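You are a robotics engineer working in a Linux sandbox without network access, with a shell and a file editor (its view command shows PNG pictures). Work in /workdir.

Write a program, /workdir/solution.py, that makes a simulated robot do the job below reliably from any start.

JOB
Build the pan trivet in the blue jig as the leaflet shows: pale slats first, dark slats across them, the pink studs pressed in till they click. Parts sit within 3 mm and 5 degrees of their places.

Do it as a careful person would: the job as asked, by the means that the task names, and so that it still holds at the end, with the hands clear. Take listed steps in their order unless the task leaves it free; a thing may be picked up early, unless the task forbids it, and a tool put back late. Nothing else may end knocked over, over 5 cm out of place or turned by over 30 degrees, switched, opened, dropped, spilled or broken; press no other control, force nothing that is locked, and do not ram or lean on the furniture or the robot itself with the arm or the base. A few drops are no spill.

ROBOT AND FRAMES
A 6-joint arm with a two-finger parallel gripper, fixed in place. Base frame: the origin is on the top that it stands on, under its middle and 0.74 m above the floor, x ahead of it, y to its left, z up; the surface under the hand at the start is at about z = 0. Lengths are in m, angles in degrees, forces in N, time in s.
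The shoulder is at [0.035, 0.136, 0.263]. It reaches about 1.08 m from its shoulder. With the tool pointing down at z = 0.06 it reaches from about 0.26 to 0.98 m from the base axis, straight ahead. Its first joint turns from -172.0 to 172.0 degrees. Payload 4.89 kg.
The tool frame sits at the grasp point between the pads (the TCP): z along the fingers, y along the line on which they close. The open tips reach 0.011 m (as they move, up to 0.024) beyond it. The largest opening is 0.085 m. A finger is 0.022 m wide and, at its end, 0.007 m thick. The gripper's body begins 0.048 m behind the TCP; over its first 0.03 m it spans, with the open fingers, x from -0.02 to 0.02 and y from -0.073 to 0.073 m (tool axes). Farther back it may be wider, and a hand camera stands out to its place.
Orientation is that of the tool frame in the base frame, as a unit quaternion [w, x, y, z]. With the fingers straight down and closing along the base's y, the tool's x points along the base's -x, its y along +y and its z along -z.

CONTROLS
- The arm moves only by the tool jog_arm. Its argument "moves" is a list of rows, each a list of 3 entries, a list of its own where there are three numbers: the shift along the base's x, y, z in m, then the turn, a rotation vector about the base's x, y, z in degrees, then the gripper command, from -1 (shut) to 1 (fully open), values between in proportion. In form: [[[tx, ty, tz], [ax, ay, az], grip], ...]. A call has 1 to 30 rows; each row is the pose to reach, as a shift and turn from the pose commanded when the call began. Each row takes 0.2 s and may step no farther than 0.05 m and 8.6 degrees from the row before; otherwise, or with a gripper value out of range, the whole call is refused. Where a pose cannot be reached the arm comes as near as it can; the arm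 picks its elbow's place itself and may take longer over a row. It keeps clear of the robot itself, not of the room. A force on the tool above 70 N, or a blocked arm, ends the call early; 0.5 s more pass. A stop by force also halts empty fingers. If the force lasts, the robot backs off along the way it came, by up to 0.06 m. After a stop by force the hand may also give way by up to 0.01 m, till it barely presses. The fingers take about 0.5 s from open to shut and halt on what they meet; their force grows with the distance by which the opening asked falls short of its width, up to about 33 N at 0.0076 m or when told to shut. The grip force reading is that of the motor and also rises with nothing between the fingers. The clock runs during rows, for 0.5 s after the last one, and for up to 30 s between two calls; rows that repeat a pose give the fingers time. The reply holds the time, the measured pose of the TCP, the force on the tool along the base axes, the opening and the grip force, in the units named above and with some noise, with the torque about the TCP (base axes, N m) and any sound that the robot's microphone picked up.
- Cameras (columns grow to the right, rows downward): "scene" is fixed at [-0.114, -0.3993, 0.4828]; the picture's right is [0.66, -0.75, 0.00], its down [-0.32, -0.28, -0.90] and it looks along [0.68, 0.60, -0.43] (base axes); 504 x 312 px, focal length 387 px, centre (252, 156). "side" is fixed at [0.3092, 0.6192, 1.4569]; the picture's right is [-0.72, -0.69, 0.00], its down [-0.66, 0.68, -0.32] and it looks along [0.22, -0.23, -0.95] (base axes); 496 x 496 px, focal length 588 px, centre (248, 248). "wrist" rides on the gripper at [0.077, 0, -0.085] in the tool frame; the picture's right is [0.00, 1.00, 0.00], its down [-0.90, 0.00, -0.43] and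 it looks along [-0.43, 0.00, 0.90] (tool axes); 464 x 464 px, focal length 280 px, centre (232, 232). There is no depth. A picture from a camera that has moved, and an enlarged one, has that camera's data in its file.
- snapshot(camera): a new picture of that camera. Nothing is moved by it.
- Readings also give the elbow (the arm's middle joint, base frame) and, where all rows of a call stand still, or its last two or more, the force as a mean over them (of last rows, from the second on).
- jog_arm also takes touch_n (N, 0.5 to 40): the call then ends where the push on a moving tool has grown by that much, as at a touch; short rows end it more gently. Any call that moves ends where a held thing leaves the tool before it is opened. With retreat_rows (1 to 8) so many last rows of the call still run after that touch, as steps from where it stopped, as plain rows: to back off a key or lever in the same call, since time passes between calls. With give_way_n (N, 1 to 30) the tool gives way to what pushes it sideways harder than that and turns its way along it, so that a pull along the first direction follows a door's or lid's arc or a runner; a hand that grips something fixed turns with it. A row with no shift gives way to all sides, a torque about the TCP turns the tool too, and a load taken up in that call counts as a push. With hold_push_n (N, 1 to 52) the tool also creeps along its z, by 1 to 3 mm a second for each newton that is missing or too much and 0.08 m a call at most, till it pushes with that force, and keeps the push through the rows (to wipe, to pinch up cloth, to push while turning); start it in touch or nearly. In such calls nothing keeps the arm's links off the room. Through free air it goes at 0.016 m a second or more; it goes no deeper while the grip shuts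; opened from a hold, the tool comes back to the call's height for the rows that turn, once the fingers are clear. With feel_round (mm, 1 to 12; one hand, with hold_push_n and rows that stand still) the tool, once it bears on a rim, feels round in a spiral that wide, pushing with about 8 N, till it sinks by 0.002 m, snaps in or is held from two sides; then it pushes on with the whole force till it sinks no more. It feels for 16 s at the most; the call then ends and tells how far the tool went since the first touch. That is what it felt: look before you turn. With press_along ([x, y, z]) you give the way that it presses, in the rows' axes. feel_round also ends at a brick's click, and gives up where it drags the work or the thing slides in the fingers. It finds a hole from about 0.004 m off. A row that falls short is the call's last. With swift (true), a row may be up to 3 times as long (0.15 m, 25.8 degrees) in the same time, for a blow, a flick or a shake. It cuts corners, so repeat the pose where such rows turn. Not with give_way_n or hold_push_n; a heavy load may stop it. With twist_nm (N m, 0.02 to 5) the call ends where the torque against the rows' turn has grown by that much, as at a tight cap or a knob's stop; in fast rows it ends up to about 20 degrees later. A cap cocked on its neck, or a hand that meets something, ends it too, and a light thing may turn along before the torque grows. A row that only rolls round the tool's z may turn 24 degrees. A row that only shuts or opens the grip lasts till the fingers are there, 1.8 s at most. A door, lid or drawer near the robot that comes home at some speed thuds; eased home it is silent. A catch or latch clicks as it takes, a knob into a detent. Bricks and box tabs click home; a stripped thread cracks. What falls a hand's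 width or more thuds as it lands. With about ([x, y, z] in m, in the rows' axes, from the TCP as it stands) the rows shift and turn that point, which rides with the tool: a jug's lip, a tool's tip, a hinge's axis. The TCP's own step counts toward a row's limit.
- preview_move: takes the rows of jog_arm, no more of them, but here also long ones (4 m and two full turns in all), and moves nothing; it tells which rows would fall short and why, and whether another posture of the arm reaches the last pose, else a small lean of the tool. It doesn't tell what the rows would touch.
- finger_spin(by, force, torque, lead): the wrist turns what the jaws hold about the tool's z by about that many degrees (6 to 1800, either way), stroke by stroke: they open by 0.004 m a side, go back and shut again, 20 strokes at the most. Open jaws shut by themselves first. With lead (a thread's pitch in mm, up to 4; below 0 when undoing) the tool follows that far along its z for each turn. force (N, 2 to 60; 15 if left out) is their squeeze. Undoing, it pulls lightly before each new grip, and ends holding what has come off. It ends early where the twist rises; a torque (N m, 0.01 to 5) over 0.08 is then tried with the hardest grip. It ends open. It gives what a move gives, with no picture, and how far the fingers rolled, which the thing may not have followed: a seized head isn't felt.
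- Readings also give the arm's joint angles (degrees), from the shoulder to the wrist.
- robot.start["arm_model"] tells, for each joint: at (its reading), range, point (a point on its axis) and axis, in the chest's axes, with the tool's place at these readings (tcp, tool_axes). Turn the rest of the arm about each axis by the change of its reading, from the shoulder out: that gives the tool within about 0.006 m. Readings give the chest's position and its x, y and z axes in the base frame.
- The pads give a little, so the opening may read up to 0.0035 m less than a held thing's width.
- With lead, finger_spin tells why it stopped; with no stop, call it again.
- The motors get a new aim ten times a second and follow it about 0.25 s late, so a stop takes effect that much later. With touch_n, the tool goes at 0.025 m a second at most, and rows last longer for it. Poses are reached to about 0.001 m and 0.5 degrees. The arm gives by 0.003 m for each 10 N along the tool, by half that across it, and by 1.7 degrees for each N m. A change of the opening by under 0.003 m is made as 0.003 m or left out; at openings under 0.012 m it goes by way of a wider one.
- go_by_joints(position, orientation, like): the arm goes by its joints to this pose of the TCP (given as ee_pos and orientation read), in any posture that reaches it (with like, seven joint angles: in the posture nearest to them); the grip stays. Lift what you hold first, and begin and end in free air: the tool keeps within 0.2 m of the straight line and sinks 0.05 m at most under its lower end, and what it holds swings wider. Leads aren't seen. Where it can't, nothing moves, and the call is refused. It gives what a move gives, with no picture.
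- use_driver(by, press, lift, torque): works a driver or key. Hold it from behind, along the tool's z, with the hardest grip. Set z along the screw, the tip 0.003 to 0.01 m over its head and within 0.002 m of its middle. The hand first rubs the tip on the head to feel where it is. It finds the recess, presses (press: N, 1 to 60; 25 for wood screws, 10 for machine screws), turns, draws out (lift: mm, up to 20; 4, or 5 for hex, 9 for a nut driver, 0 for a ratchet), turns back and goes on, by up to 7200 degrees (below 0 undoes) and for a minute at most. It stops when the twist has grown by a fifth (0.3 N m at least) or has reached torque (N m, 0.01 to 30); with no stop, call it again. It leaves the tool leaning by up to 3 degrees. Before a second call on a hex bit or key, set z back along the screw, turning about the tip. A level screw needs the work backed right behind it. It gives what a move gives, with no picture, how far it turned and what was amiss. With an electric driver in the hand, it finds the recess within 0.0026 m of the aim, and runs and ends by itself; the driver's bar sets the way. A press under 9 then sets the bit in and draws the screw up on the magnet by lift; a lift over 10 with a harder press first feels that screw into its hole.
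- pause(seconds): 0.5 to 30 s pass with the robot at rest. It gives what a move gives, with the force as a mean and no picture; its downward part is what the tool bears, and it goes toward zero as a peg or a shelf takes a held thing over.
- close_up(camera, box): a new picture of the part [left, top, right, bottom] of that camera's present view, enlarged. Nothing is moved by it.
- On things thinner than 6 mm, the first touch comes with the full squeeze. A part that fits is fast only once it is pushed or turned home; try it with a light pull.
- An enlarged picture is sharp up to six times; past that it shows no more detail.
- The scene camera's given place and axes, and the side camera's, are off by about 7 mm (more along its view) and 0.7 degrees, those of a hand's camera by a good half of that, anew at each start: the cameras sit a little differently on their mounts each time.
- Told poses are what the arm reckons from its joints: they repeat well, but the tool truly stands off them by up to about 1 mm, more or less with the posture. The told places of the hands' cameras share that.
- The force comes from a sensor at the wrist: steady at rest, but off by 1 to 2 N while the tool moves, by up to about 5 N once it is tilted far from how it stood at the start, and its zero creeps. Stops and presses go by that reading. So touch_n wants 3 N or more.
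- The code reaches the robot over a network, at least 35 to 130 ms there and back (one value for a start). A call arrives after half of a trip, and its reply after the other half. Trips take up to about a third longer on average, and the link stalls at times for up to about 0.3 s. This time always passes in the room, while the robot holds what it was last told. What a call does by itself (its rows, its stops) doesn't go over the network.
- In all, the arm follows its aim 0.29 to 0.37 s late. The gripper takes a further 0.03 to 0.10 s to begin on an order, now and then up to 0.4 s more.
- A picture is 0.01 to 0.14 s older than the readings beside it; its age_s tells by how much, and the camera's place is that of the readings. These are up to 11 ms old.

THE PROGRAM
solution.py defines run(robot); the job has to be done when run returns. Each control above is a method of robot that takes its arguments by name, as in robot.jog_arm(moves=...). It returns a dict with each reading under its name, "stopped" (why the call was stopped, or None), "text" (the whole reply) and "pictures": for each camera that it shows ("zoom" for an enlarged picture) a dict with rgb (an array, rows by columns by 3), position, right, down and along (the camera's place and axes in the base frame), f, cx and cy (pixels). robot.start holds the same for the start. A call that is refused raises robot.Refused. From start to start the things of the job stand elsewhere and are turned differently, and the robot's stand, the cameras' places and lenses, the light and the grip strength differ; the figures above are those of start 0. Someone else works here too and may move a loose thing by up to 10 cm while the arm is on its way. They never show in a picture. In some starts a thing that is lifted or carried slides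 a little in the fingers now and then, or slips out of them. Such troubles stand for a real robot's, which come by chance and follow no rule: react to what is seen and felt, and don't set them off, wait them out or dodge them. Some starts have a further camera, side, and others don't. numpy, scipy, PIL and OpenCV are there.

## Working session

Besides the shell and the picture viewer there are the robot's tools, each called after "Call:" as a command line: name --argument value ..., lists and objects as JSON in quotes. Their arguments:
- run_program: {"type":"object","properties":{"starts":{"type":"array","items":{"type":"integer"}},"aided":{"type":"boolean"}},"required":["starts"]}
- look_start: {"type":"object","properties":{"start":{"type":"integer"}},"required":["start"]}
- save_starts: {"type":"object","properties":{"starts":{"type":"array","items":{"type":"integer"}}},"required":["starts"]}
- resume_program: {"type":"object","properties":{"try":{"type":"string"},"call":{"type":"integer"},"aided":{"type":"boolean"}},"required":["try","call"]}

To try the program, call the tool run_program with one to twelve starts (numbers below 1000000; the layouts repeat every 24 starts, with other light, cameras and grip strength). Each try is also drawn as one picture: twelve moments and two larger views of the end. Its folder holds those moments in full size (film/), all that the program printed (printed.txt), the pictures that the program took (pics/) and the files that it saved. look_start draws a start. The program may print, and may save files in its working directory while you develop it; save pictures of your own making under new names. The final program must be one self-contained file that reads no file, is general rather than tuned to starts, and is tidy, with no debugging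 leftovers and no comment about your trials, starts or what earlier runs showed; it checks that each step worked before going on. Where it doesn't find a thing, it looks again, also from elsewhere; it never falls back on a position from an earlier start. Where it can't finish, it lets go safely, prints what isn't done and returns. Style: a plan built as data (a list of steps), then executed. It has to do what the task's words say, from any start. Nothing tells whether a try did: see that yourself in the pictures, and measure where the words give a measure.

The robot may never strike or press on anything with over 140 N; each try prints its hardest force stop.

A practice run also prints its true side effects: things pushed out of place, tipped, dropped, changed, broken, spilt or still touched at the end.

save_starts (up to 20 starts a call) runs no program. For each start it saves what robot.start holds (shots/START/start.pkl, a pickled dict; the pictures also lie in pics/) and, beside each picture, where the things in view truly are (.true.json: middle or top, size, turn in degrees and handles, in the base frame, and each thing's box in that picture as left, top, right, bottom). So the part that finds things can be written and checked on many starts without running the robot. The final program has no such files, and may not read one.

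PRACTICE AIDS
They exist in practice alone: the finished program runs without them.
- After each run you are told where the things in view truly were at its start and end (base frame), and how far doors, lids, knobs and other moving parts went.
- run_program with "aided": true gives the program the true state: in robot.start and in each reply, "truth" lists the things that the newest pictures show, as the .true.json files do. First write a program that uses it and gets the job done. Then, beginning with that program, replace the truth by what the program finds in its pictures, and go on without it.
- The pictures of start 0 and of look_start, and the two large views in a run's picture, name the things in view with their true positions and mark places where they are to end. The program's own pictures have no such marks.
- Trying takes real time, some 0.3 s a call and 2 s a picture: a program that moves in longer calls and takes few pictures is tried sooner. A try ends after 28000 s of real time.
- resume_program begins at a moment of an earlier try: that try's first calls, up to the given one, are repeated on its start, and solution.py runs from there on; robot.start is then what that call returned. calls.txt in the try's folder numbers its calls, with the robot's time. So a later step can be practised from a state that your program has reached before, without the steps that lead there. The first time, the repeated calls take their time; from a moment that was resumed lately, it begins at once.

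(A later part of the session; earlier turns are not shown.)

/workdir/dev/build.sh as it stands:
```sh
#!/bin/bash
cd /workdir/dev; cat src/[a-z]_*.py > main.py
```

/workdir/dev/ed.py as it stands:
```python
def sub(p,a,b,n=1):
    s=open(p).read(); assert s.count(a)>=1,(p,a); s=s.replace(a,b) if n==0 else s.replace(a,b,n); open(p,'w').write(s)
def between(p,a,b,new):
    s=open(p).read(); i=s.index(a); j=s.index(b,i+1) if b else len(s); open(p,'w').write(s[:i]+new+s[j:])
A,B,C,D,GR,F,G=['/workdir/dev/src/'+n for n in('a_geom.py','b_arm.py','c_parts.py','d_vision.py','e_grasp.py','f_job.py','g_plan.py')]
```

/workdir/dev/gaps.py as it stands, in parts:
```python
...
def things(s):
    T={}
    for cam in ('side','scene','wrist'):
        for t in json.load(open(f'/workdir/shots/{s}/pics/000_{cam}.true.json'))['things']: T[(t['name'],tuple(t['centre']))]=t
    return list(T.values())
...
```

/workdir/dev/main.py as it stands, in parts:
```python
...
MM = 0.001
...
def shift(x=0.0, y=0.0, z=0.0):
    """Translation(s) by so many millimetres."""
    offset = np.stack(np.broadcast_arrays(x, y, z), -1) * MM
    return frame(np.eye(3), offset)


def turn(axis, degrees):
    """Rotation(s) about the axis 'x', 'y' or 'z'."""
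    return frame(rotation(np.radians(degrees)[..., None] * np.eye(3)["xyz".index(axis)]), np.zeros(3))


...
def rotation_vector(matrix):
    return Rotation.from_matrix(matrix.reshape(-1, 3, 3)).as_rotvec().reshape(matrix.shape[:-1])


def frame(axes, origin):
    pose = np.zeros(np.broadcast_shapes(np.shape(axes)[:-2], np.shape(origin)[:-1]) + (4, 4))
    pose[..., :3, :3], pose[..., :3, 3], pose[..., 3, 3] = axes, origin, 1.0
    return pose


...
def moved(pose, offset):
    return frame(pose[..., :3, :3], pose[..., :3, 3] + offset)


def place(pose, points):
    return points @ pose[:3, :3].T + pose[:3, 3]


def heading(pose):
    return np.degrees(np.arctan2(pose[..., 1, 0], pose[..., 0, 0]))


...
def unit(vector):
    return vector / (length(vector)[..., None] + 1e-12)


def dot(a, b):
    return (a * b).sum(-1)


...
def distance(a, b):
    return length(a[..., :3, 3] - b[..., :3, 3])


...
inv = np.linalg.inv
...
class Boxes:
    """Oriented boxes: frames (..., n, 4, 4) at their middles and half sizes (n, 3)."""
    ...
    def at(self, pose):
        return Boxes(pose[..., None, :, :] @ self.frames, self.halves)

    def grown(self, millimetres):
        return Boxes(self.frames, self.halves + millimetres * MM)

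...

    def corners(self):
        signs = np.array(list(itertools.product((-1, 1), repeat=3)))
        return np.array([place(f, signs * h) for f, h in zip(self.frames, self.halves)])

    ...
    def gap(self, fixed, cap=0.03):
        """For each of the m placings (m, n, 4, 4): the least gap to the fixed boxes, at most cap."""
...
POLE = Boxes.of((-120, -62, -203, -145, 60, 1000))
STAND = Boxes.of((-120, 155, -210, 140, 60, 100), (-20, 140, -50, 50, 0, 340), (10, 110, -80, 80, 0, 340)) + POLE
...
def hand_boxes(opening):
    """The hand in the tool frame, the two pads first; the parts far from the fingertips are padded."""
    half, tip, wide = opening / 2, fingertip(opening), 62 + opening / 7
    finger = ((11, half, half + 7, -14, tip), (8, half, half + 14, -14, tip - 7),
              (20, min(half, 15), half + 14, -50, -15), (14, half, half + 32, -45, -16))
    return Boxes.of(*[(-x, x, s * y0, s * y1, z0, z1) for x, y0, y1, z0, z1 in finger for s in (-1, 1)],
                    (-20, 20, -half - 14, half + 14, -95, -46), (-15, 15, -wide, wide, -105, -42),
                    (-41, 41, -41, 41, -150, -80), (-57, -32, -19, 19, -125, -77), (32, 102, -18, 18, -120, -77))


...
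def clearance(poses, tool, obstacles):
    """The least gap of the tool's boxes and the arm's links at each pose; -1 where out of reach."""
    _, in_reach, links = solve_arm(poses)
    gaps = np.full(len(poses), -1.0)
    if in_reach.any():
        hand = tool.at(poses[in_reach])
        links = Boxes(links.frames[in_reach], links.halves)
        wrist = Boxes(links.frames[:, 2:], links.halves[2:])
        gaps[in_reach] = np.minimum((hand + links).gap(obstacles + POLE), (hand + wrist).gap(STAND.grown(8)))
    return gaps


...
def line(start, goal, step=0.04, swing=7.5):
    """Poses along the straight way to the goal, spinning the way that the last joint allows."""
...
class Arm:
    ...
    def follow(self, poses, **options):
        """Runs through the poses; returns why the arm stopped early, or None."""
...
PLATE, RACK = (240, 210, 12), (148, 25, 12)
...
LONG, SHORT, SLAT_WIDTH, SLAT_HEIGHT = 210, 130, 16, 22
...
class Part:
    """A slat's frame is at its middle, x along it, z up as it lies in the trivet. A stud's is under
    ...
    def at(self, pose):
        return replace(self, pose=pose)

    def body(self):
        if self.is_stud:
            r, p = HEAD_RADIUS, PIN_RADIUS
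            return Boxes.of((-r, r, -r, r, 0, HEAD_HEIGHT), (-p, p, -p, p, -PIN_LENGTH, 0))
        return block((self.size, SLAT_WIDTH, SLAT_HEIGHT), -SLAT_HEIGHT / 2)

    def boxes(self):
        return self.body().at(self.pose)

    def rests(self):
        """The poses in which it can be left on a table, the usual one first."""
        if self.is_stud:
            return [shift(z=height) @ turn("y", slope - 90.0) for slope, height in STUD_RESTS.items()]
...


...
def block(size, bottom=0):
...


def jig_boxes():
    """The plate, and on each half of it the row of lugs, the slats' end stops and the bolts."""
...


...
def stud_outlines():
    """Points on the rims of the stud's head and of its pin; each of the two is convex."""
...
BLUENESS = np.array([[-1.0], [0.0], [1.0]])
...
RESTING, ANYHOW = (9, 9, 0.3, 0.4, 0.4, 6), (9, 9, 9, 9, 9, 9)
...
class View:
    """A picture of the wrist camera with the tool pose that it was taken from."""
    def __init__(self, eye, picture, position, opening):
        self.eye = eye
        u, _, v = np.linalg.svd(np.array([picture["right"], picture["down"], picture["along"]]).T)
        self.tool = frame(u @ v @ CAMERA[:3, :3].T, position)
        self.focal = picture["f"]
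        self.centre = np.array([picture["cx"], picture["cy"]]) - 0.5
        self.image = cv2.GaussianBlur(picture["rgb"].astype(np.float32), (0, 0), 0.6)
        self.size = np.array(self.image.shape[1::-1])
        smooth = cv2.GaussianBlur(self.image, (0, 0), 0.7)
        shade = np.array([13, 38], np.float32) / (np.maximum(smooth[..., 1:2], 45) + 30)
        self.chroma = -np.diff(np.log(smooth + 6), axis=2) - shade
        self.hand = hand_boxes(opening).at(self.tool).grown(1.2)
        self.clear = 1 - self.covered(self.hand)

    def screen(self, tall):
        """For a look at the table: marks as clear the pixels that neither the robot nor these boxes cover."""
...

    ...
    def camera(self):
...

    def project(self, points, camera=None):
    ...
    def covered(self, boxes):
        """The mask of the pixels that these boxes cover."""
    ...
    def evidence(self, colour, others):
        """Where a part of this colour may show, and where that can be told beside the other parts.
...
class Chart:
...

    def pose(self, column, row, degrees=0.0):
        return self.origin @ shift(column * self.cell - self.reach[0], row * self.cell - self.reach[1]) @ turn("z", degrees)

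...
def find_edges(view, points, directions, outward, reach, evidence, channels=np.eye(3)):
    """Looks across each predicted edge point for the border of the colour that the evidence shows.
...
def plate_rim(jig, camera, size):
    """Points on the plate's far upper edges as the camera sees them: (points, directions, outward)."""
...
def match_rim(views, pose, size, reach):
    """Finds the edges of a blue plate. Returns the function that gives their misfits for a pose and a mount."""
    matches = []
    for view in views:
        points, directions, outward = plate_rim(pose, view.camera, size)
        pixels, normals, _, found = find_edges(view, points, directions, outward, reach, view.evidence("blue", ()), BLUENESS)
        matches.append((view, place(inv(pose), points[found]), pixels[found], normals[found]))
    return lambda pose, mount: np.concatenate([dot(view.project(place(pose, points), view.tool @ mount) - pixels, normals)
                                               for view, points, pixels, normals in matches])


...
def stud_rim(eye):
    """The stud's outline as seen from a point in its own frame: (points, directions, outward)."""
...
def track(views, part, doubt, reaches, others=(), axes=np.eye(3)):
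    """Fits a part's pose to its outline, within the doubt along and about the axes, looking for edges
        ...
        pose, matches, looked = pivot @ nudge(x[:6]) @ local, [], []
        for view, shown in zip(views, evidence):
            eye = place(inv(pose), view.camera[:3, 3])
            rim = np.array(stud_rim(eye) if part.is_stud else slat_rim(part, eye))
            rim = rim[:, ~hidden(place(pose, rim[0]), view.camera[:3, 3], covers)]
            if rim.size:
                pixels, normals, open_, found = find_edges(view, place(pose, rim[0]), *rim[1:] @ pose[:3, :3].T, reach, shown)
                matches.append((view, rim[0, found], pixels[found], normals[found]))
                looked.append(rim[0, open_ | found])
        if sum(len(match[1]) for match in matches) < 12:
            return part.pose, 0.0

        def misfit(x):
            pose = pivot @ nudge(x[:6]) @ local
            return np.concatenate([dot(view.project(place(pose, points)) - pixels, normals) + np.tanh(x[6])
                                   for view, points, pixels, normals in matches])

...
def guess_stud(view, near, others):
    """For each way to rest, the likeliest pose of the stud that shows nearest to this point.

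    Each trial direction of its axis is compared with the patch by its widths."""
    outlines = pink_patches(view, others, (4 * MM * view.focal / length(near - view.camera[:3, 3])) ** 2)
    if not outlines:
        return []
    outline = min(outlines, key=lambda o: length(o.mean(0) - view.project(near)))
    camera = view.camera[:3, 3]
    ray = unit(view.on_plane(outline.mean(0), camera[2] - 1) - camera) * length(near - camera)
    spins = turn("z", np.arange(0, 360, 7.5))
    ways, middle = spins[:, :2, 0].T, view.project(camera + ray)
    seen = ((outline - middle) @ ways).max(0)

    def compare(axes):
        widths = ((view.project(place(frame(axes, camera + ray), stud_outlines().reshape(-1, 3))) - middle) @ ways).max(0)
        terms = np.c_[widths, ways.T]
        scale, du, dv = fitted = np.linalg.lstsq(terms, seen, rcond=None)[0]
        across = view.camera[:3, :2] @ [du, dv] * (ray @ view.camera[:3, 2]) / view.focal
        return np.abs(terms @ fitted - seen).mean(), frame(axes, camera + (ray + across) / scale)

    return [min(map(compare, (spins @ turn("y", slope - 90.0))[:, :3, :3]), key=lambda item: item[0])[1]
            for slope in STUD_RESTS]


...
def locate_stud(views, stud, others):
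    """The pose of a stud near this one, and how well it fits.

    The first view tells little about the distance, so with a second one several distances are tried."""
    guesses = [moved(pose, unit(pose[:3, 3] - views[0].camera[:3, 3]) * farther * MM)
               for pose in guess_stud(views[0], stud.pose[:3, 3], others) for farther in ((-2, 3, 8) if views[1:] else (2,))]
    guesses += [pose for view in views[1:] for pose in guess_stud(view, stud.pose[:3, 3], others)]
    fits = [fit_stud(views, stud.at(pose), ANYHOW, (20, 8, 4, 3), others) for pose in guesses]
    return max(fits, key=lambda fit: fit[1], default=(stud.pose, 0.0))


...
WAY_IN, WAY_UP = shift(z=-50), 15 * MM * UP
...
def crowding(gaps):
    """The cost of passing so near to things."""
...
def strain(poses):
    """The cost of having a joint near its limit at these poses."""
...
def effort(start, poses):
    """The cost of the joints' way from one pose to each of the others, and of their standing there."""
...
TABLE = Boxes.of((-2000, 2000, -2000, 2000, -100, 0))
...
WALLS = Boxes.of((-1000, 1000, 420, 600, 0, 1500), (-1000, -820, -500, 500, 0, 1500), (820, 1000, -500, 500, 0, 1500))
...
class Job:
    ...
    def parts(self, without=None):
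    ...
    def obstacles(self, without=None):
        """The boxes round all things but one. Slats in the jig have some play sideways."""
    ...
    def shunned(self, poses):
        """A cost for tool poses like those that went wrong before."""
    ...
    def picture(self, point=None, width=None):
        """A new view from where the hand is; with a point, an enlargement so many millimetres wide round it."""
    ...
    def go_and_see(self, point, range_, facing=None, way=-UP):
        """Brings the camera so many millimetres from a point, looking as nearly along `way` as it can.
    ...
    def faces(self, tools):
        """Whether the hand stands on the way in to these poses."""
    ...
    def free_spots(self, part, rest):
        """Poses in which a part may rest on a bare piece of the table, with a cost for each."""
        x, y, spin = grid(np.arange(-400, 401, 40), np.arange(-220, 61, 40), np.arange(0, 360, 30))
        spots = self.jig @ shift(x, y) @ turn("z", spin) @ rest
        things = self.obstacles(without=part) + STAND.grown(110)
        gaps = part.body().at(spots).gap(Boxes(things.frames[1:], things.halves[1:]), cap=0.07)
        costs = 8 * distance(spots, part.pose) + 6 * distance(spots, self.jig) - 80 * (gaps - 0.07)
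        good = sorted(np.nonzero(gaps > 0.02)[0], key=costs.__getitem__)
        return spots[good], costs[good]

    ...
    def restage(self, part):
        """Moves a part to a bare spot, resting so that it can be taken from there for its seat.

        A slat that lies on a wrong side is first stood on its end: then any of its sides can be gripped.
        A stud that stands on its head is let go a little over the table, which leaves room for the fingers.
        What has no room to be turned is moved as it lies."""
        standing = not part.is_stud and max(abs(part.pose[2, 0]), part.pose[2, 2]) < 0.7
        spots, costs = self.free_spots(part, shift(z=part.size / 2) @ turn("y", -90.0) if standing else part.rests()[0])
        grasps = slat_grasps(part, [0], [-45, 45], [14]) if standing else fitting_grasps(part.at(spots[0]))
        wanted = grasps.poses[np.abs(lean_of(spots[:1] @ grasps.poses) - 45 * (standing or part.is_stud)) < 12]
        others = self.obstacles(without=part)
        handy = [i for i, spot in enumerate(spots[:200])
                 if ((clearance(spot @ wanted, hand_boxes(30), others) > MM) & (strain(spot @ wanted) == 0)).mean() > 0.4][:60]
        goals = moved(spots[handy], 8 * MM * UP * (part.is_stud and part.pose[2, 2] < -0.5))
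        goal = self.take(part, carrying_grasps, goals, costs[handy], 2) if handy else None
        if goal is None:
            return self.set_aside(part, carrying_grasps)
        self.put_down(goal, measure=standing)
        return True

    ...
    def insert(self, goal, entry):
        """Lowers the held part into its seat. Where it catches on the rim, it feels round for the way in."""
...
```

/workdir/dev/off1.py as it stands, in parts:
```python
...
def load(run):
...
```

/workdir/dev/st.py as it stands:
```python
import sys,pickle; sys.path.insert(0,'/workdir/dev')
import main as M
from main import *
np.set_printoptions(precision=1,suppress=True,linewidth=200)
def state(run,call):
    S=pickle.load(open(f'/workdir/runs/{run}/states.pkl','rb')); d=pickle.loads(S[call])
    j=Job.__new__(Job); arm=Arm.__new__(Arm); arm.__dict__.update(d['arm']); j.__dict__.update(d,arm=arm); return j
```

View /workdir/dev/a.png

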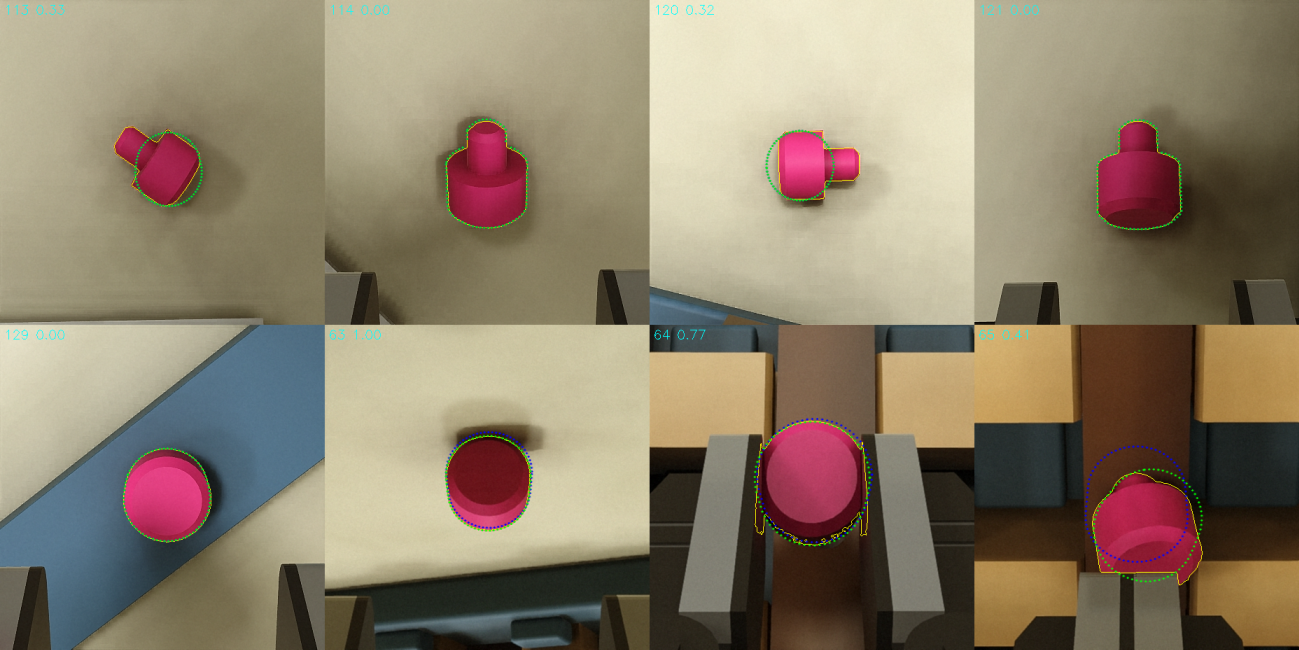

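```bash
cd /workdir; cat > dev/t.py <<'E'
import sys; sys.path.insert(0,'/workdir/dev')
from st import *
run='030_start31'
L=pickle.load(open(f'/workdir/runs/{run}/log.pkl','rb')); j=state(run,378)
l=L[121]; v=View(j.eye,l['pic'],l['p'],l['w']); c,s,P0,P,q,w=l['fits'][-1]; st=Part(c,s,P0)
others=[p for p in j.parts() if distance(p.pose,P0)>0.02]
print(track([v],st,RESTING,(14,7,4,4),[])[1],track([v],st,RESTING,(14,7,4,4),others)[1])
v.screen(j.tall); print(v.clear.mean(),track([v],st,RESTING,(14,7,4,4),others)[1], l['w'], v.focal)
eye=place(inv(P0),v.camera[:3,3]); rim=np.array(stud_rim(eye)); print(rim.shape)
for reach in (20,14,8,7,4,3):
    r=find_edges(v,place(P0,rim[0]),*rim[1:]@P0[:3,:3].T,reach,v.evidence('pink',others)); print(reach,r[2].sum(),r[3].sum())
print(v.image[230,100:240:4].round())
E
python3 dev/t.py
```

```text
0.0 0.0
0.3531928 0.0 22.8 1477.5
(3, 85, 3)
20 0 0
14 0 0
8 0 0
7 0 0
4 0 0
3 0 0
[[162. 153. 128.]
 [160. 151. 127.]
 [160. 151. 125.]
 [155. 147. 121.]
 [154. 145. 119.]
 [154. 144. 119.]
 [154. 144. 120.]
 [152. 143. 116.]
 [150. 141. 116.]
 [148. 138. 112.]
 [148. 139. 113.]
 [147. 137. 112.]
 [144. 134. 108.]
 [141. 134. 107.]
 [140. 129. 103.]
 [141. 134. 106.]
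 [139. 131. 103.]
 [141. 130. 106.]
 [138. 128. 103.]
 [144. 128. 106.]
 [136.  36.  59.]
 [162.  34.  73.]
 [167.  34.  77.]
 [173.  39.  85.]
 [172.  37.  84.]
 [174.  39.  86.]
 [171.  37.  84.]
 [171.  39.  85.]
 [170.  38.  84.]
 [167.  36.  81.]
 [165.  38.  81.]
 [160.  35.  77.]
 [153.  33.  71.]
 [151.  33.  69.]
 [144.  28.  61.]]
```

```bash
cd /workdir; cat >> dev/t.py <<'E'
print('mount',(inv(CAMERA)@j.eye.mount)[:3,3]*1000, np.degrees(rotation_vector((inv(CAMERA)@j.eye.mount)[:3,:3])), v.centre)
for k in range(len(v.hand.halves)):
    b=Boxes(v.hand.frames[k:k+1],v.hand.halves[k:k+1]); print(k,v.covered(b).mean())
E
python3 dev/t.py | tail -14; grep -h "^END" runs/030*/trace.txt runs/027*/trace.txt
```

```text
mount [-1.1  3.9 -8.8] [-0.2  0.2  0.6] [236.8 289.5]
0 0.053438056
1 0.052434787
2 0.018425794
3 0.016586468
4 0.0
5 0.0
6 0.0
7 0.0
8 0.0
9 0.0
10 0.0
11 0.0
12 0.6468072
END t722 real717 mount [2.7 2.5 2.2 0.2 0.1 0. ]
END t867 real845 mount [ 0.6  2.3 -8.4  0.  -0.2  0.2]
END t2224 real1844 mount [-1.1  3.9 -8.8 -0.2  0.2  0.6]
END t827 real854 mount [ 2.2 -1.2 -4.4  0.2 -0.   0. ]
END t860 real823 mount [ 1.4 -2.6  0.4  0.6  0.1 -0.2]
END t689 real674 mount [ 1.5 -1.5 -1.2  0.1  0.3  0.2]
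END t860 real806 mount [-0.2  2.2 -7.9  0.   0.6 -0. ]
END t790 real753 mount [ 2.5 -0.4 -0.1  0.1 -0.1  0.1]
END t808 real679 mount [-0.8  2.  -5.8 -0.2  0.   0.1]
END t784 real700 mount [-1.   0.2 -1.9 -0.1 -0.1  0.1]
END t740 real611 mount [ 1.4  4.1 -3.   0.1 -0.4 -0.3]
END t901 real743 mount [ 1.  -0.3  1.  -0.2 -0.2 -0. ]
END t814 real673 mount [-2.7  3.   0.2 -0.2  0.1 -0.6]
END t996 real828 mount [ 3.2  2.4  9.6 -0.3 -0.2  0.2]
END t689 real588 mount [ 2.1  1.  -1.3 -0.1  0.1  0.2]
```

```bash
cd /workdir/dev; cat > e1.py <<'E'
from ed import *
sub(A,'''    def corners(self):''','''    def __getitem__(self, which):
        return Boxes(self.frames[..., which, :, :], self.halves[which])

    def corners(self):''')
sub(B,'''    """The hand in the tool frame, the two pads first; the parts far from the fingertips are padded."""''','''    """The hand in the tool frame, the camera last; the parts far from the fingertips are padded."""''')
sub(B,'''        wrist = Boxes(links.frames[:, 2:], links.halves[2:])
        gaps[in_reach] = np.minimum((hand + links).gap(obstacles + POLE), (hand + wrist).gap(STAND.grown(8)))''','''        gaps[in_reach] = np.minimum((hand + links).gap(obstacles + POLE), (hand + links[2:]).gap(STAND.grown(8)))''')
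sub(D,'self.hand = hand_boxes(opening).at(self.tool).grown(1.2)','self.hand = hand_boxes(opening)[:-1].at(self.tool).grown(1.2)')
sub(F,'.gap(Boxes(things.frames[1:], things.halves[1:]), cap=0.07)','.gap(things[1:], cap=0.07)')
E
python3 e1.py; ./build.sh; cd ..; python3 dev/t.py | head -4; sed -n 1,22p runs/030_start31/trace.txt | cut -c1-330; awk 'length>125 {print FILENAME": "FNR": "length}' dev/src/*.py
```

```text
1.0 1.0
0.89286375 1.0 22.8 1477.5
(3, 85, 3)
20 85 85
STEP find the jig t0 real0 call 0
STEP map the table t3 real4 call 3
STEP find the loose parts t48 real40 call 30
    parts [2, 3, 4, 5, 6] pa210(-175,50,11)1 pa130(-440,-93,11)1 da210(285,35,11)1 pa210(-326,52,11)0 da130(160,66,11)0 pa130(-210,114,22)0 pa210(-276,66,22)0 da210(226,36,11)0 da210(366,22,11)0 pi0(-121,173,7)0 pi0(432,188,7)0 pi0(37,-142,7)0 pi0(-260,-102,7)0 pi0(-274,-201,7)0 pi0(196,-197,7)0
    TRAVEL there is no free way for the arm goal [224.6 300.6 215.8 162.3 -67.1  14.2] is [ 269.6 -176.8  246.8  -61.7 -149.   -10.6] ang 179.9 q [ 45.7 -12.4 137.2 124.7 100.  -89.4] time_s: 101.3 | ee_pos: [0.2696, -0.1768, 0.2468] | orientation: [-0.16, 0.377, 0.91, 0.065] | force: [2.0, 0.0, 0.0] | ft_torque: [0.01, 0.26, 0.
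TROUBLE there is no free way for the arm call 44
STEP find the loose parts t101 real151 call 44
    parts [22, 23, 24, 25, 26] pa210(-175,50,11)1 pa130(-440,-93,11)1 da210(285,35,11)1 pa210(-326,52,11)0 da130(160,66,11)0 pa130(-210,114,22)0 pa210(-276,66,22)0 da210(226,36,11)0 da210(366,22,11)0 pi0(37,-142,7)0 pi0(-260,-103,7)0 pi0(-273,-201,7)0 pi0(-121,173,7)0 pi0(196,-197,7)0 pi0(432,188,7)0
    parts [22, 23, 24, 25, 26, 27, 28, 29, 30, 31, 32, 33, 34] pa210(-175,50,11)1 pa130(-440,-93,11)1 da210(285,35,11)1 pa210(-326,52,11)0 da130(160,66,11)0 pa130(-210,114,22)0 da210(226,36,11)0 da210(366,22,11)0 pa210(-276,66,11)0 da130(324,24,11)0 pi0(37,-142,7)0 pi0(432,189,7)0 pi0(-260,-103,7)0 pi0(-273,-201,7)0 pi0(-121,173
STEP clear the jig of stray studs t152 real209 call 70
STEP lay the long pale slat at (0, 0) t152 real209 call 70
    choose pale open 30 lean 1/0 camup -0.0 tip [-20.   0.  -3.] t0.0
    track 35 take<fetch<fill pale 210 d [ 0.1 -0.5 -0.   0.   0.   0.4] q1.00 at [-174.7   50.    11.3]
    choose pale open 30 lean 1/0 camup -0.0 tip [-20.   0.  -3.] t0.0
    t177 take<fetch<fill err [ 0.1  0.5 -0.3] F [ 0.2 -0.1 -0.8] w30.4  
    t179 grip<take<fetch err [0.  0.  0.1] F [-0.2 -0.2  1.2] w16.1  
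    t182 travel<insert<fill err [-65.7  95.4   0.9] F [ 0.9 -0.4  0.1] w0.0 stopped in row 4: the held thing left the tool; the commanded pose is  
    TRAVEL the part slipped out of the fingers goal [ 576.  -173.    80.4  -69.  -166.2    0.2] is [510.3 -77.6  81.3 -33.2 176.4   0. ] ang 66.4 q [-32.7  27.6 116.3 143.9  90.1  12.3] time_s: 181.6 | ee_pos: [0.5103, -0.0776, 0.0813] | orientation: [0.004, -0.185, 0.983, 0.0] | force: [0.9, -0.4, 0.1] | ft_torque: [0.03, 0.12,
TROUBLE the part slipped out of the fingers call 77
STEP find the loose parts t182 real226 call 77
    parts [36, 37, 38, 39, 40] pa130(-440,-93,11)1 da210(285,35,11)1 pa210(-326,52,11)0 da130(160,66,11)0 pa130(-210,114,22)0 da210(226,36,11)0 da210(366,22,11)0 pa210(-276,66,11)0 pa210(-159,45,12)1 pi0(37,-142,7)0 pi0(-261,-102,7)0 pi0(-121,173,7)0 pi0(432,188,7)0 pi0(-273,-201,7)0 pi0(196,-197,7)0
    parts [36, 37, 38, 39, 40, 41, 42, 43, 44, 45, 46, 47, 48] pa130(-440,-93,11)1 da210(285,35,11)1 pa210(-326,52,11)0 da130(160,66,11)0 da210(226,36,11)0 da210(366,22,11)0 pa210(-276,66,11)0 pa210(-159,45,12)1 pa130(-209,116,11)1 da130(323,24,11)1 pi0(37,-142,7)0 pi0(196,-197,7)0 pi0(433,188,7)0 pi0(-261,-102,7)0 pi0(-121,173,
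dev/src/d_vision.py: 354: 126
dev/src/f_job.py: 328: 128
dev/src/f_job.py: 344: 131
dev/src/f_job.py: 365: 127
dev/src/f_job.py: 436: 127
dev/src/f_job.py: 558: 129
```

```bash
cd /workdir/dev; awk 'length>120 {print FILENAME":"FNR":"$0}' src/*.py
```

```text
src/c_parts.py:51:        return [shift(z=(SLAT_WIDTH if roll % 180 else SLAT_HEIGHT) / 2) @ turn("x", roll) for roll in (0, 90, 180, 270)]
src/d_vision.py:129:        return self.origin @ shift(column * self.cell - self.reach[0], row * self.cell - self.reach[1]) @ turn("z", degrees)
src/d_vision.py:198:        pixels, normals, _, found = find_edges(view, points, directions, outward, reach, view.evidence("blue", ()), BLUENESS)
src/d_vision.py:200:    return lambda pose, mount: np.concatenate([dot(view.project(place(pose, points), view.tool @ mount) - pixels, normals)
src/d_vision.py:354:                pixels, normals, open_, found = find_edges(view, place(pose, rim[0]), *rim[1:] @ pose[:3, :3].T, reach, shown)
src/d_vision.py:368:    ends_fitting, ends = (((np.abs(p[:, 0]) / MM > part.size / 2 - 1) & (np.abs(p[:, 1]) / MM < SLAT_WIDTH / 2 - 1)).sum()
src/d_vision.py:380:    rivals = pose @ shift(z=np.array([1, 0, 1]) * (SLAT_WIDTH - SLAT_HEIGHT) / 2) @ turn("x", np.array([90.0, 180, 270]))
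src/d_vision.py:417:        widths = ((view.project(place(frame(axes, camera + ray), stud_outlines().reshape(-1, 3))) - middle) @ ways).max(0)
src/d_vision.py:438:               for pose in guess_stud(views[0], stud.pose[:3, 3], others) for farther in ((-2, 3, 8) if views[1:] else (2,))]
src/f_job.py:213:        self.room = sum((block(RACK).at(rack) for rack in racks), TABLE + (WALLS + jig_boxes()).at(jig) + leaflet.grown(8))
src/f_job.py:310:        costs = costs + np.min(taking, axis=0) + effort(self.arm.pose, tools) + self.shunned(tools) - 3 * self.faces(tools)
src/f_job.py:328:        return crowding(np.min([clearance(poses, hand_boxes(25), obstacles) for poses in stages], axis=0)) + self.shunned(tools)
src/f_job.py:344:            pose, share = track([view], part, RESTING if part.sure else ANYHOW, (14, 7, 4, 2 + 2 * part.is_stud), self.parts(part))
src/f_job.py:365:        arm.follow(np.concatenate([moved(pick.tool, WAY_UP)[None], line(moved(pick.tool, WAY_UP), pick.tool @ WAY_IN, 0.015)]))
src/f_job.py:436:                 if ((clearance(spot @ wanted, hand_boxes(30), others) > MM) & (strain(spot @ wanted) == 0)).mean() > 0.4][:60]
src/f_job.py:558:            gaps = {part: stud.body().at(stud.pose[None]).gap(part.boxes())[0] for part in self.parts() if part.colour == "dark"}
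src/f_job.py:602:        views = [self.picture() for facing in (0, 90) if self.go_and_see(self.jig[:3, 3], 290, heading(self.jig) + facing)]
```

```bash
cd /workdir/dev; cat > e1.py <<'E'
from ed import *
sub(C,'''        return [shift(z=(SLAT_WIDTH if roll % 180 else SLAT_HEIGHT) / 2) @ turn("x", roll) for roll in (0, 90, 180, 270)]''',
'''        return [shift(z=(SLAT_WIDTH if roll % 180 else SLAT_HEIGHT) / 2) @ turn("x", roll)
                for roll in (0, 90, 180, 270)]''')
sub(D,'''    def pose(self, column, row, degrees=0.0):
        return self.origin @ shift(column * self.cell - self.reach[0], row * self.cell - self.reach[1]) @ turn("z", degrees)''',
'''    def pose(self, column, row, degrees):
        x, y = np.array([column, row]) * self.cell - self.reach
        return self.origin @ shift(x, y) @ turn("z", degrees)''')
sub(D,'''        points, directions, outward = plate_rim(pose, view.camera, size)
        pixels, normals, _, found = find_edges(view, points, directions, outward, reach, view.evidence("blue", ()), BLUENESS)
        matches.append((view, place(inv(pose), points[found]), pixels[found], normals[found]))
    return lambda pose, mount: np.concatenate([dot(view.project(place(pose, points), view.tool @ mount) - pixels, normals)
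                                               for view, points, pixels, normals in matches])
''','''        rim = plate_rim(pose, view.camera, size)
        pixels, normals, _, found = find_edges(view, *rim, reach, view.evidence("blue", ()), BLUENESS)
        matches.append((view, place(inv(pose), rim[0][found]), pixels[found], normals[found]))

    def misfit(pose, mount):
        return np.concatenate([dot(view.project(place(pose, points), view.tool @ mount) - pixels, normals)
                               for view, points, pixels, normals in matches])
    return misfit
''')
sub(D,'''                pixels, normals, open_, found = find_edges(view, place(pose, rim[0]), *rim[1:] @ pose[:3, :3].T, reach, shown)
''','''                points, (directions, outward) = place(pose, rim[0]), rim[1:] @ pose[:3, :3].T
                pixels, normals, visible, found = find_edges(view, points, directions, outward, reach, shown)
''')
sub(D,'rim[0, open_ | found]','rim[0, visible | found]')
sub(D,'''    ends_fitting, ends = (((np.abs(p[:, 0]) / MM > part.size / 2 - 1) & (np.abs(p[:, 1]) / MM < SLAT_WIDTH / 2 - 1)).sum()
                          for p in (fitting, looked))
''','''    ends_fitting, ends = (((along > part.size / 2 - 1) & (across < SLAT_WIDTH / 2 - 1)).sum()
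                          for along, across, _ in (np.abs(fitting).T / MM, np.abs(looked).T / MM))
''')
sub(D,'''    rivals = pose @ shift(z=np.array([1, 0, 1]) * (SLAT_WIDTH - SLAT_HEIGHT) / 2) @ turn("x", np.array([90.0, 180, 270]))
''','''    rivals = pose @ shift(z=-SLAT_HEIGHT / 2) @ np.array(slat.rests()[1:])
''')
sub(D,'''        widths = ((view.project(place(frame(axes, camera + ray), stud_outlines().reshape(-1, 3))) - middle) @ ways).max(0)
''','''        widths = ((view.project(place(frame(axes, camera + ray), rims)) - middle) @ ways).max(0)
''')
sub(D,'''    seen = ((outline - middle) @ ways).max(0)
''','''    seen, rims = ((outline - middle) @ ways).max(0), stud_outlines().reshape(-1, 3)
''')
sub(D,'''    guesses = [moved(pose, unit(pose[:3, 3] - views[0].camera[:3, 3]) * farther * MM)
               for pose in guess_stud(views[0], stud.pose[:3, 3], others) for farther in ((-2, 3, 8) if views[1:] else (2,))]
    guesses += [pose for view in views[1:] for pose in guess_stud(view, stud.pose[:3, 3], others)]
''','''    first, *later = [guess_stud(view, stud.pose[:3, 3], others) for view in views]
    guesses = [moved(pose, unit(pose[:3, 3] - views[0].camera[:3, 3]) * farther * MM)
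               for pose in first for farther in ((-2, 3, 8) if later else (2,))] + sum(later, [])
''')
sub(F,'''        self.room = sum((block(RACK).at(rack) for rack in racks), TABLE + (WALLS + jig_boxes()).at(jig) + leaflet.grown(8))
''','''        self.room = TABLE + (WALLS + jig_boxes()).at(jig) + leaflet.grown(8)
        self.room = sum((block(RACK).at(rack) for rack in racks), self.room)
''')
sub(F,'''        costs = costs + np.min(taking, axis=0) + effort(self.arm.pose, tools) + self.shunned(tools) - 3 * self.faces(tools)
''','''        costs += np.min(taking, axis=0) + effort(self.arm.pose, tools) + self.shunned(tools) - 3 * self.faces(tools)
''')
sub(F,'''        return crowding(np.min([clearance(poses, hand_boxes(25), obstacles) for poses in stages], axis=0)) + self.shunned(tools)
''','''        gaps = np.min([clearance(poses, hand_boxes(25), obstacles) for poses in stages], axis=0)
        return crowding(gaps) + self.shunned(tools)
''')
sub(F,'''            pose, share = track([view], part, RESTING if part.sure else ANYHOW, (14, 7, 4, 2 + 2 * part.is_stud), self.parts(part))
''','''            doubt, reaches = RESTING if part.sure else ANYHOW, (14, 7, 4, 4 if part.is_stud else 2)
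            pose, share = track([view], part, doubt, reaches, self.parts(part))
''')
sub(F,'''        arm.follow(np.concatenate([moved(pick.tool, WAY_UP)[None], line(moved(pick.tool, WAY_UP), pick.tool @ WAY_IN, 0.015)]))
''','''        lifted = moved(pick.tool, WAY_UP)
        arm.follow(np.concatenate([lifted[None], line(lifted, pick.tool @ WAY_IN, 0.015)]))
''')
sub(F,'''        others = self.obstacles(without=part)
        handy = [i for i, spot in enumerate(spots[:200])
                 if ((clearance(spot @ wanted, hand_boxes(30), others) > MM) & (strain(spot @ wanted) == 0)).mean() > 0.4][:60]
''','''        others, hand = self.obstacles(without=part), hand_boxes(30)
        handy = [i for i, tools in enumerate(spots[:200, None] @ wanted)
                 if ((clearance(tools, hand, others) > MM) & (strain(tools) == 0)).mean() > 0.4][:60]
''')
sub(F,'''            gaps = {part: stud.body().at(stud.pose[None]).gap(part.boxes())[0] for part in self.parts() if part.colour == "dark"}
''','''            body = stud.body().at(stud.pose[None])
            gaps = {part: body.gap(part.boxes())[0] for part in self.parts() if part.colour == "dark"}
''')
sub(F,'''        views = [self.picture() for facing in (0, 90) if self.go_and_see(self.jig[:3, 3], 290, heading(self.jig) + facing)]
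''','''        facings = heading(self.jig) + np.array([0, 90])
        views = [self.picture() for facing in facings if self.go_and_see(self.jig[:3, 3], 290, facing)]
''')
E
python3 e1.py; ./build.sh; awk 'length>120' main.py; cd ..; python3 dev/studs.py 029_start14 | head -3; python3 dev/surv.py runs/030_start31 2>&1 | tail -12 | cut -c1-400
```

```text
029_start14 [181, 182] [ 59.9 -57.6  20.2] 0. True True -> [ 60.5 -57.9  18.7] 0.5 True 0.97 t2.6
029_start14 [189, 190] [ 60.  -57.5  20.1] 0. True True -> [ 60.6 -57.7  18.6] 0.5 True 0.94 t2.4
029_start14 [197, 198] [ 59.8 -57.4  20. ] 0. True True -> [ 60.3 -57.6  18.4] 0.5 True 0.96 t2.2
Traceback (most recent call last):
  File "/workdir/dev/surv.py", line 5, in <module>
    L,V,eye,S=load2(run); call=None; n=0
              ~~~~~^^^^^
  File "/workdir/dev/show.py", line 5, in load2
    L,V,eye=load(run); S=pickle.load(open(f'/workdir/runs/{run}/state.pkl','rb')); eye.mount,eye.tint=S['mount'],S['tint']
            ~~~~^^^^^
  File "/workdir/dev/off1.py", line 6, in load
    L=pickle.load(open(f'/workdir/runs/{run}/log.pkl','rb')); eye=Eye()
                  ~~~~^^^^^^^^^^^^^^^^^^^^^^^^^^^^^^^^^^^^^
FileNotFoundError: [Errno 2] No such file or directory: '/workdir/runs/runs/030_start31/log.pkl'
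```

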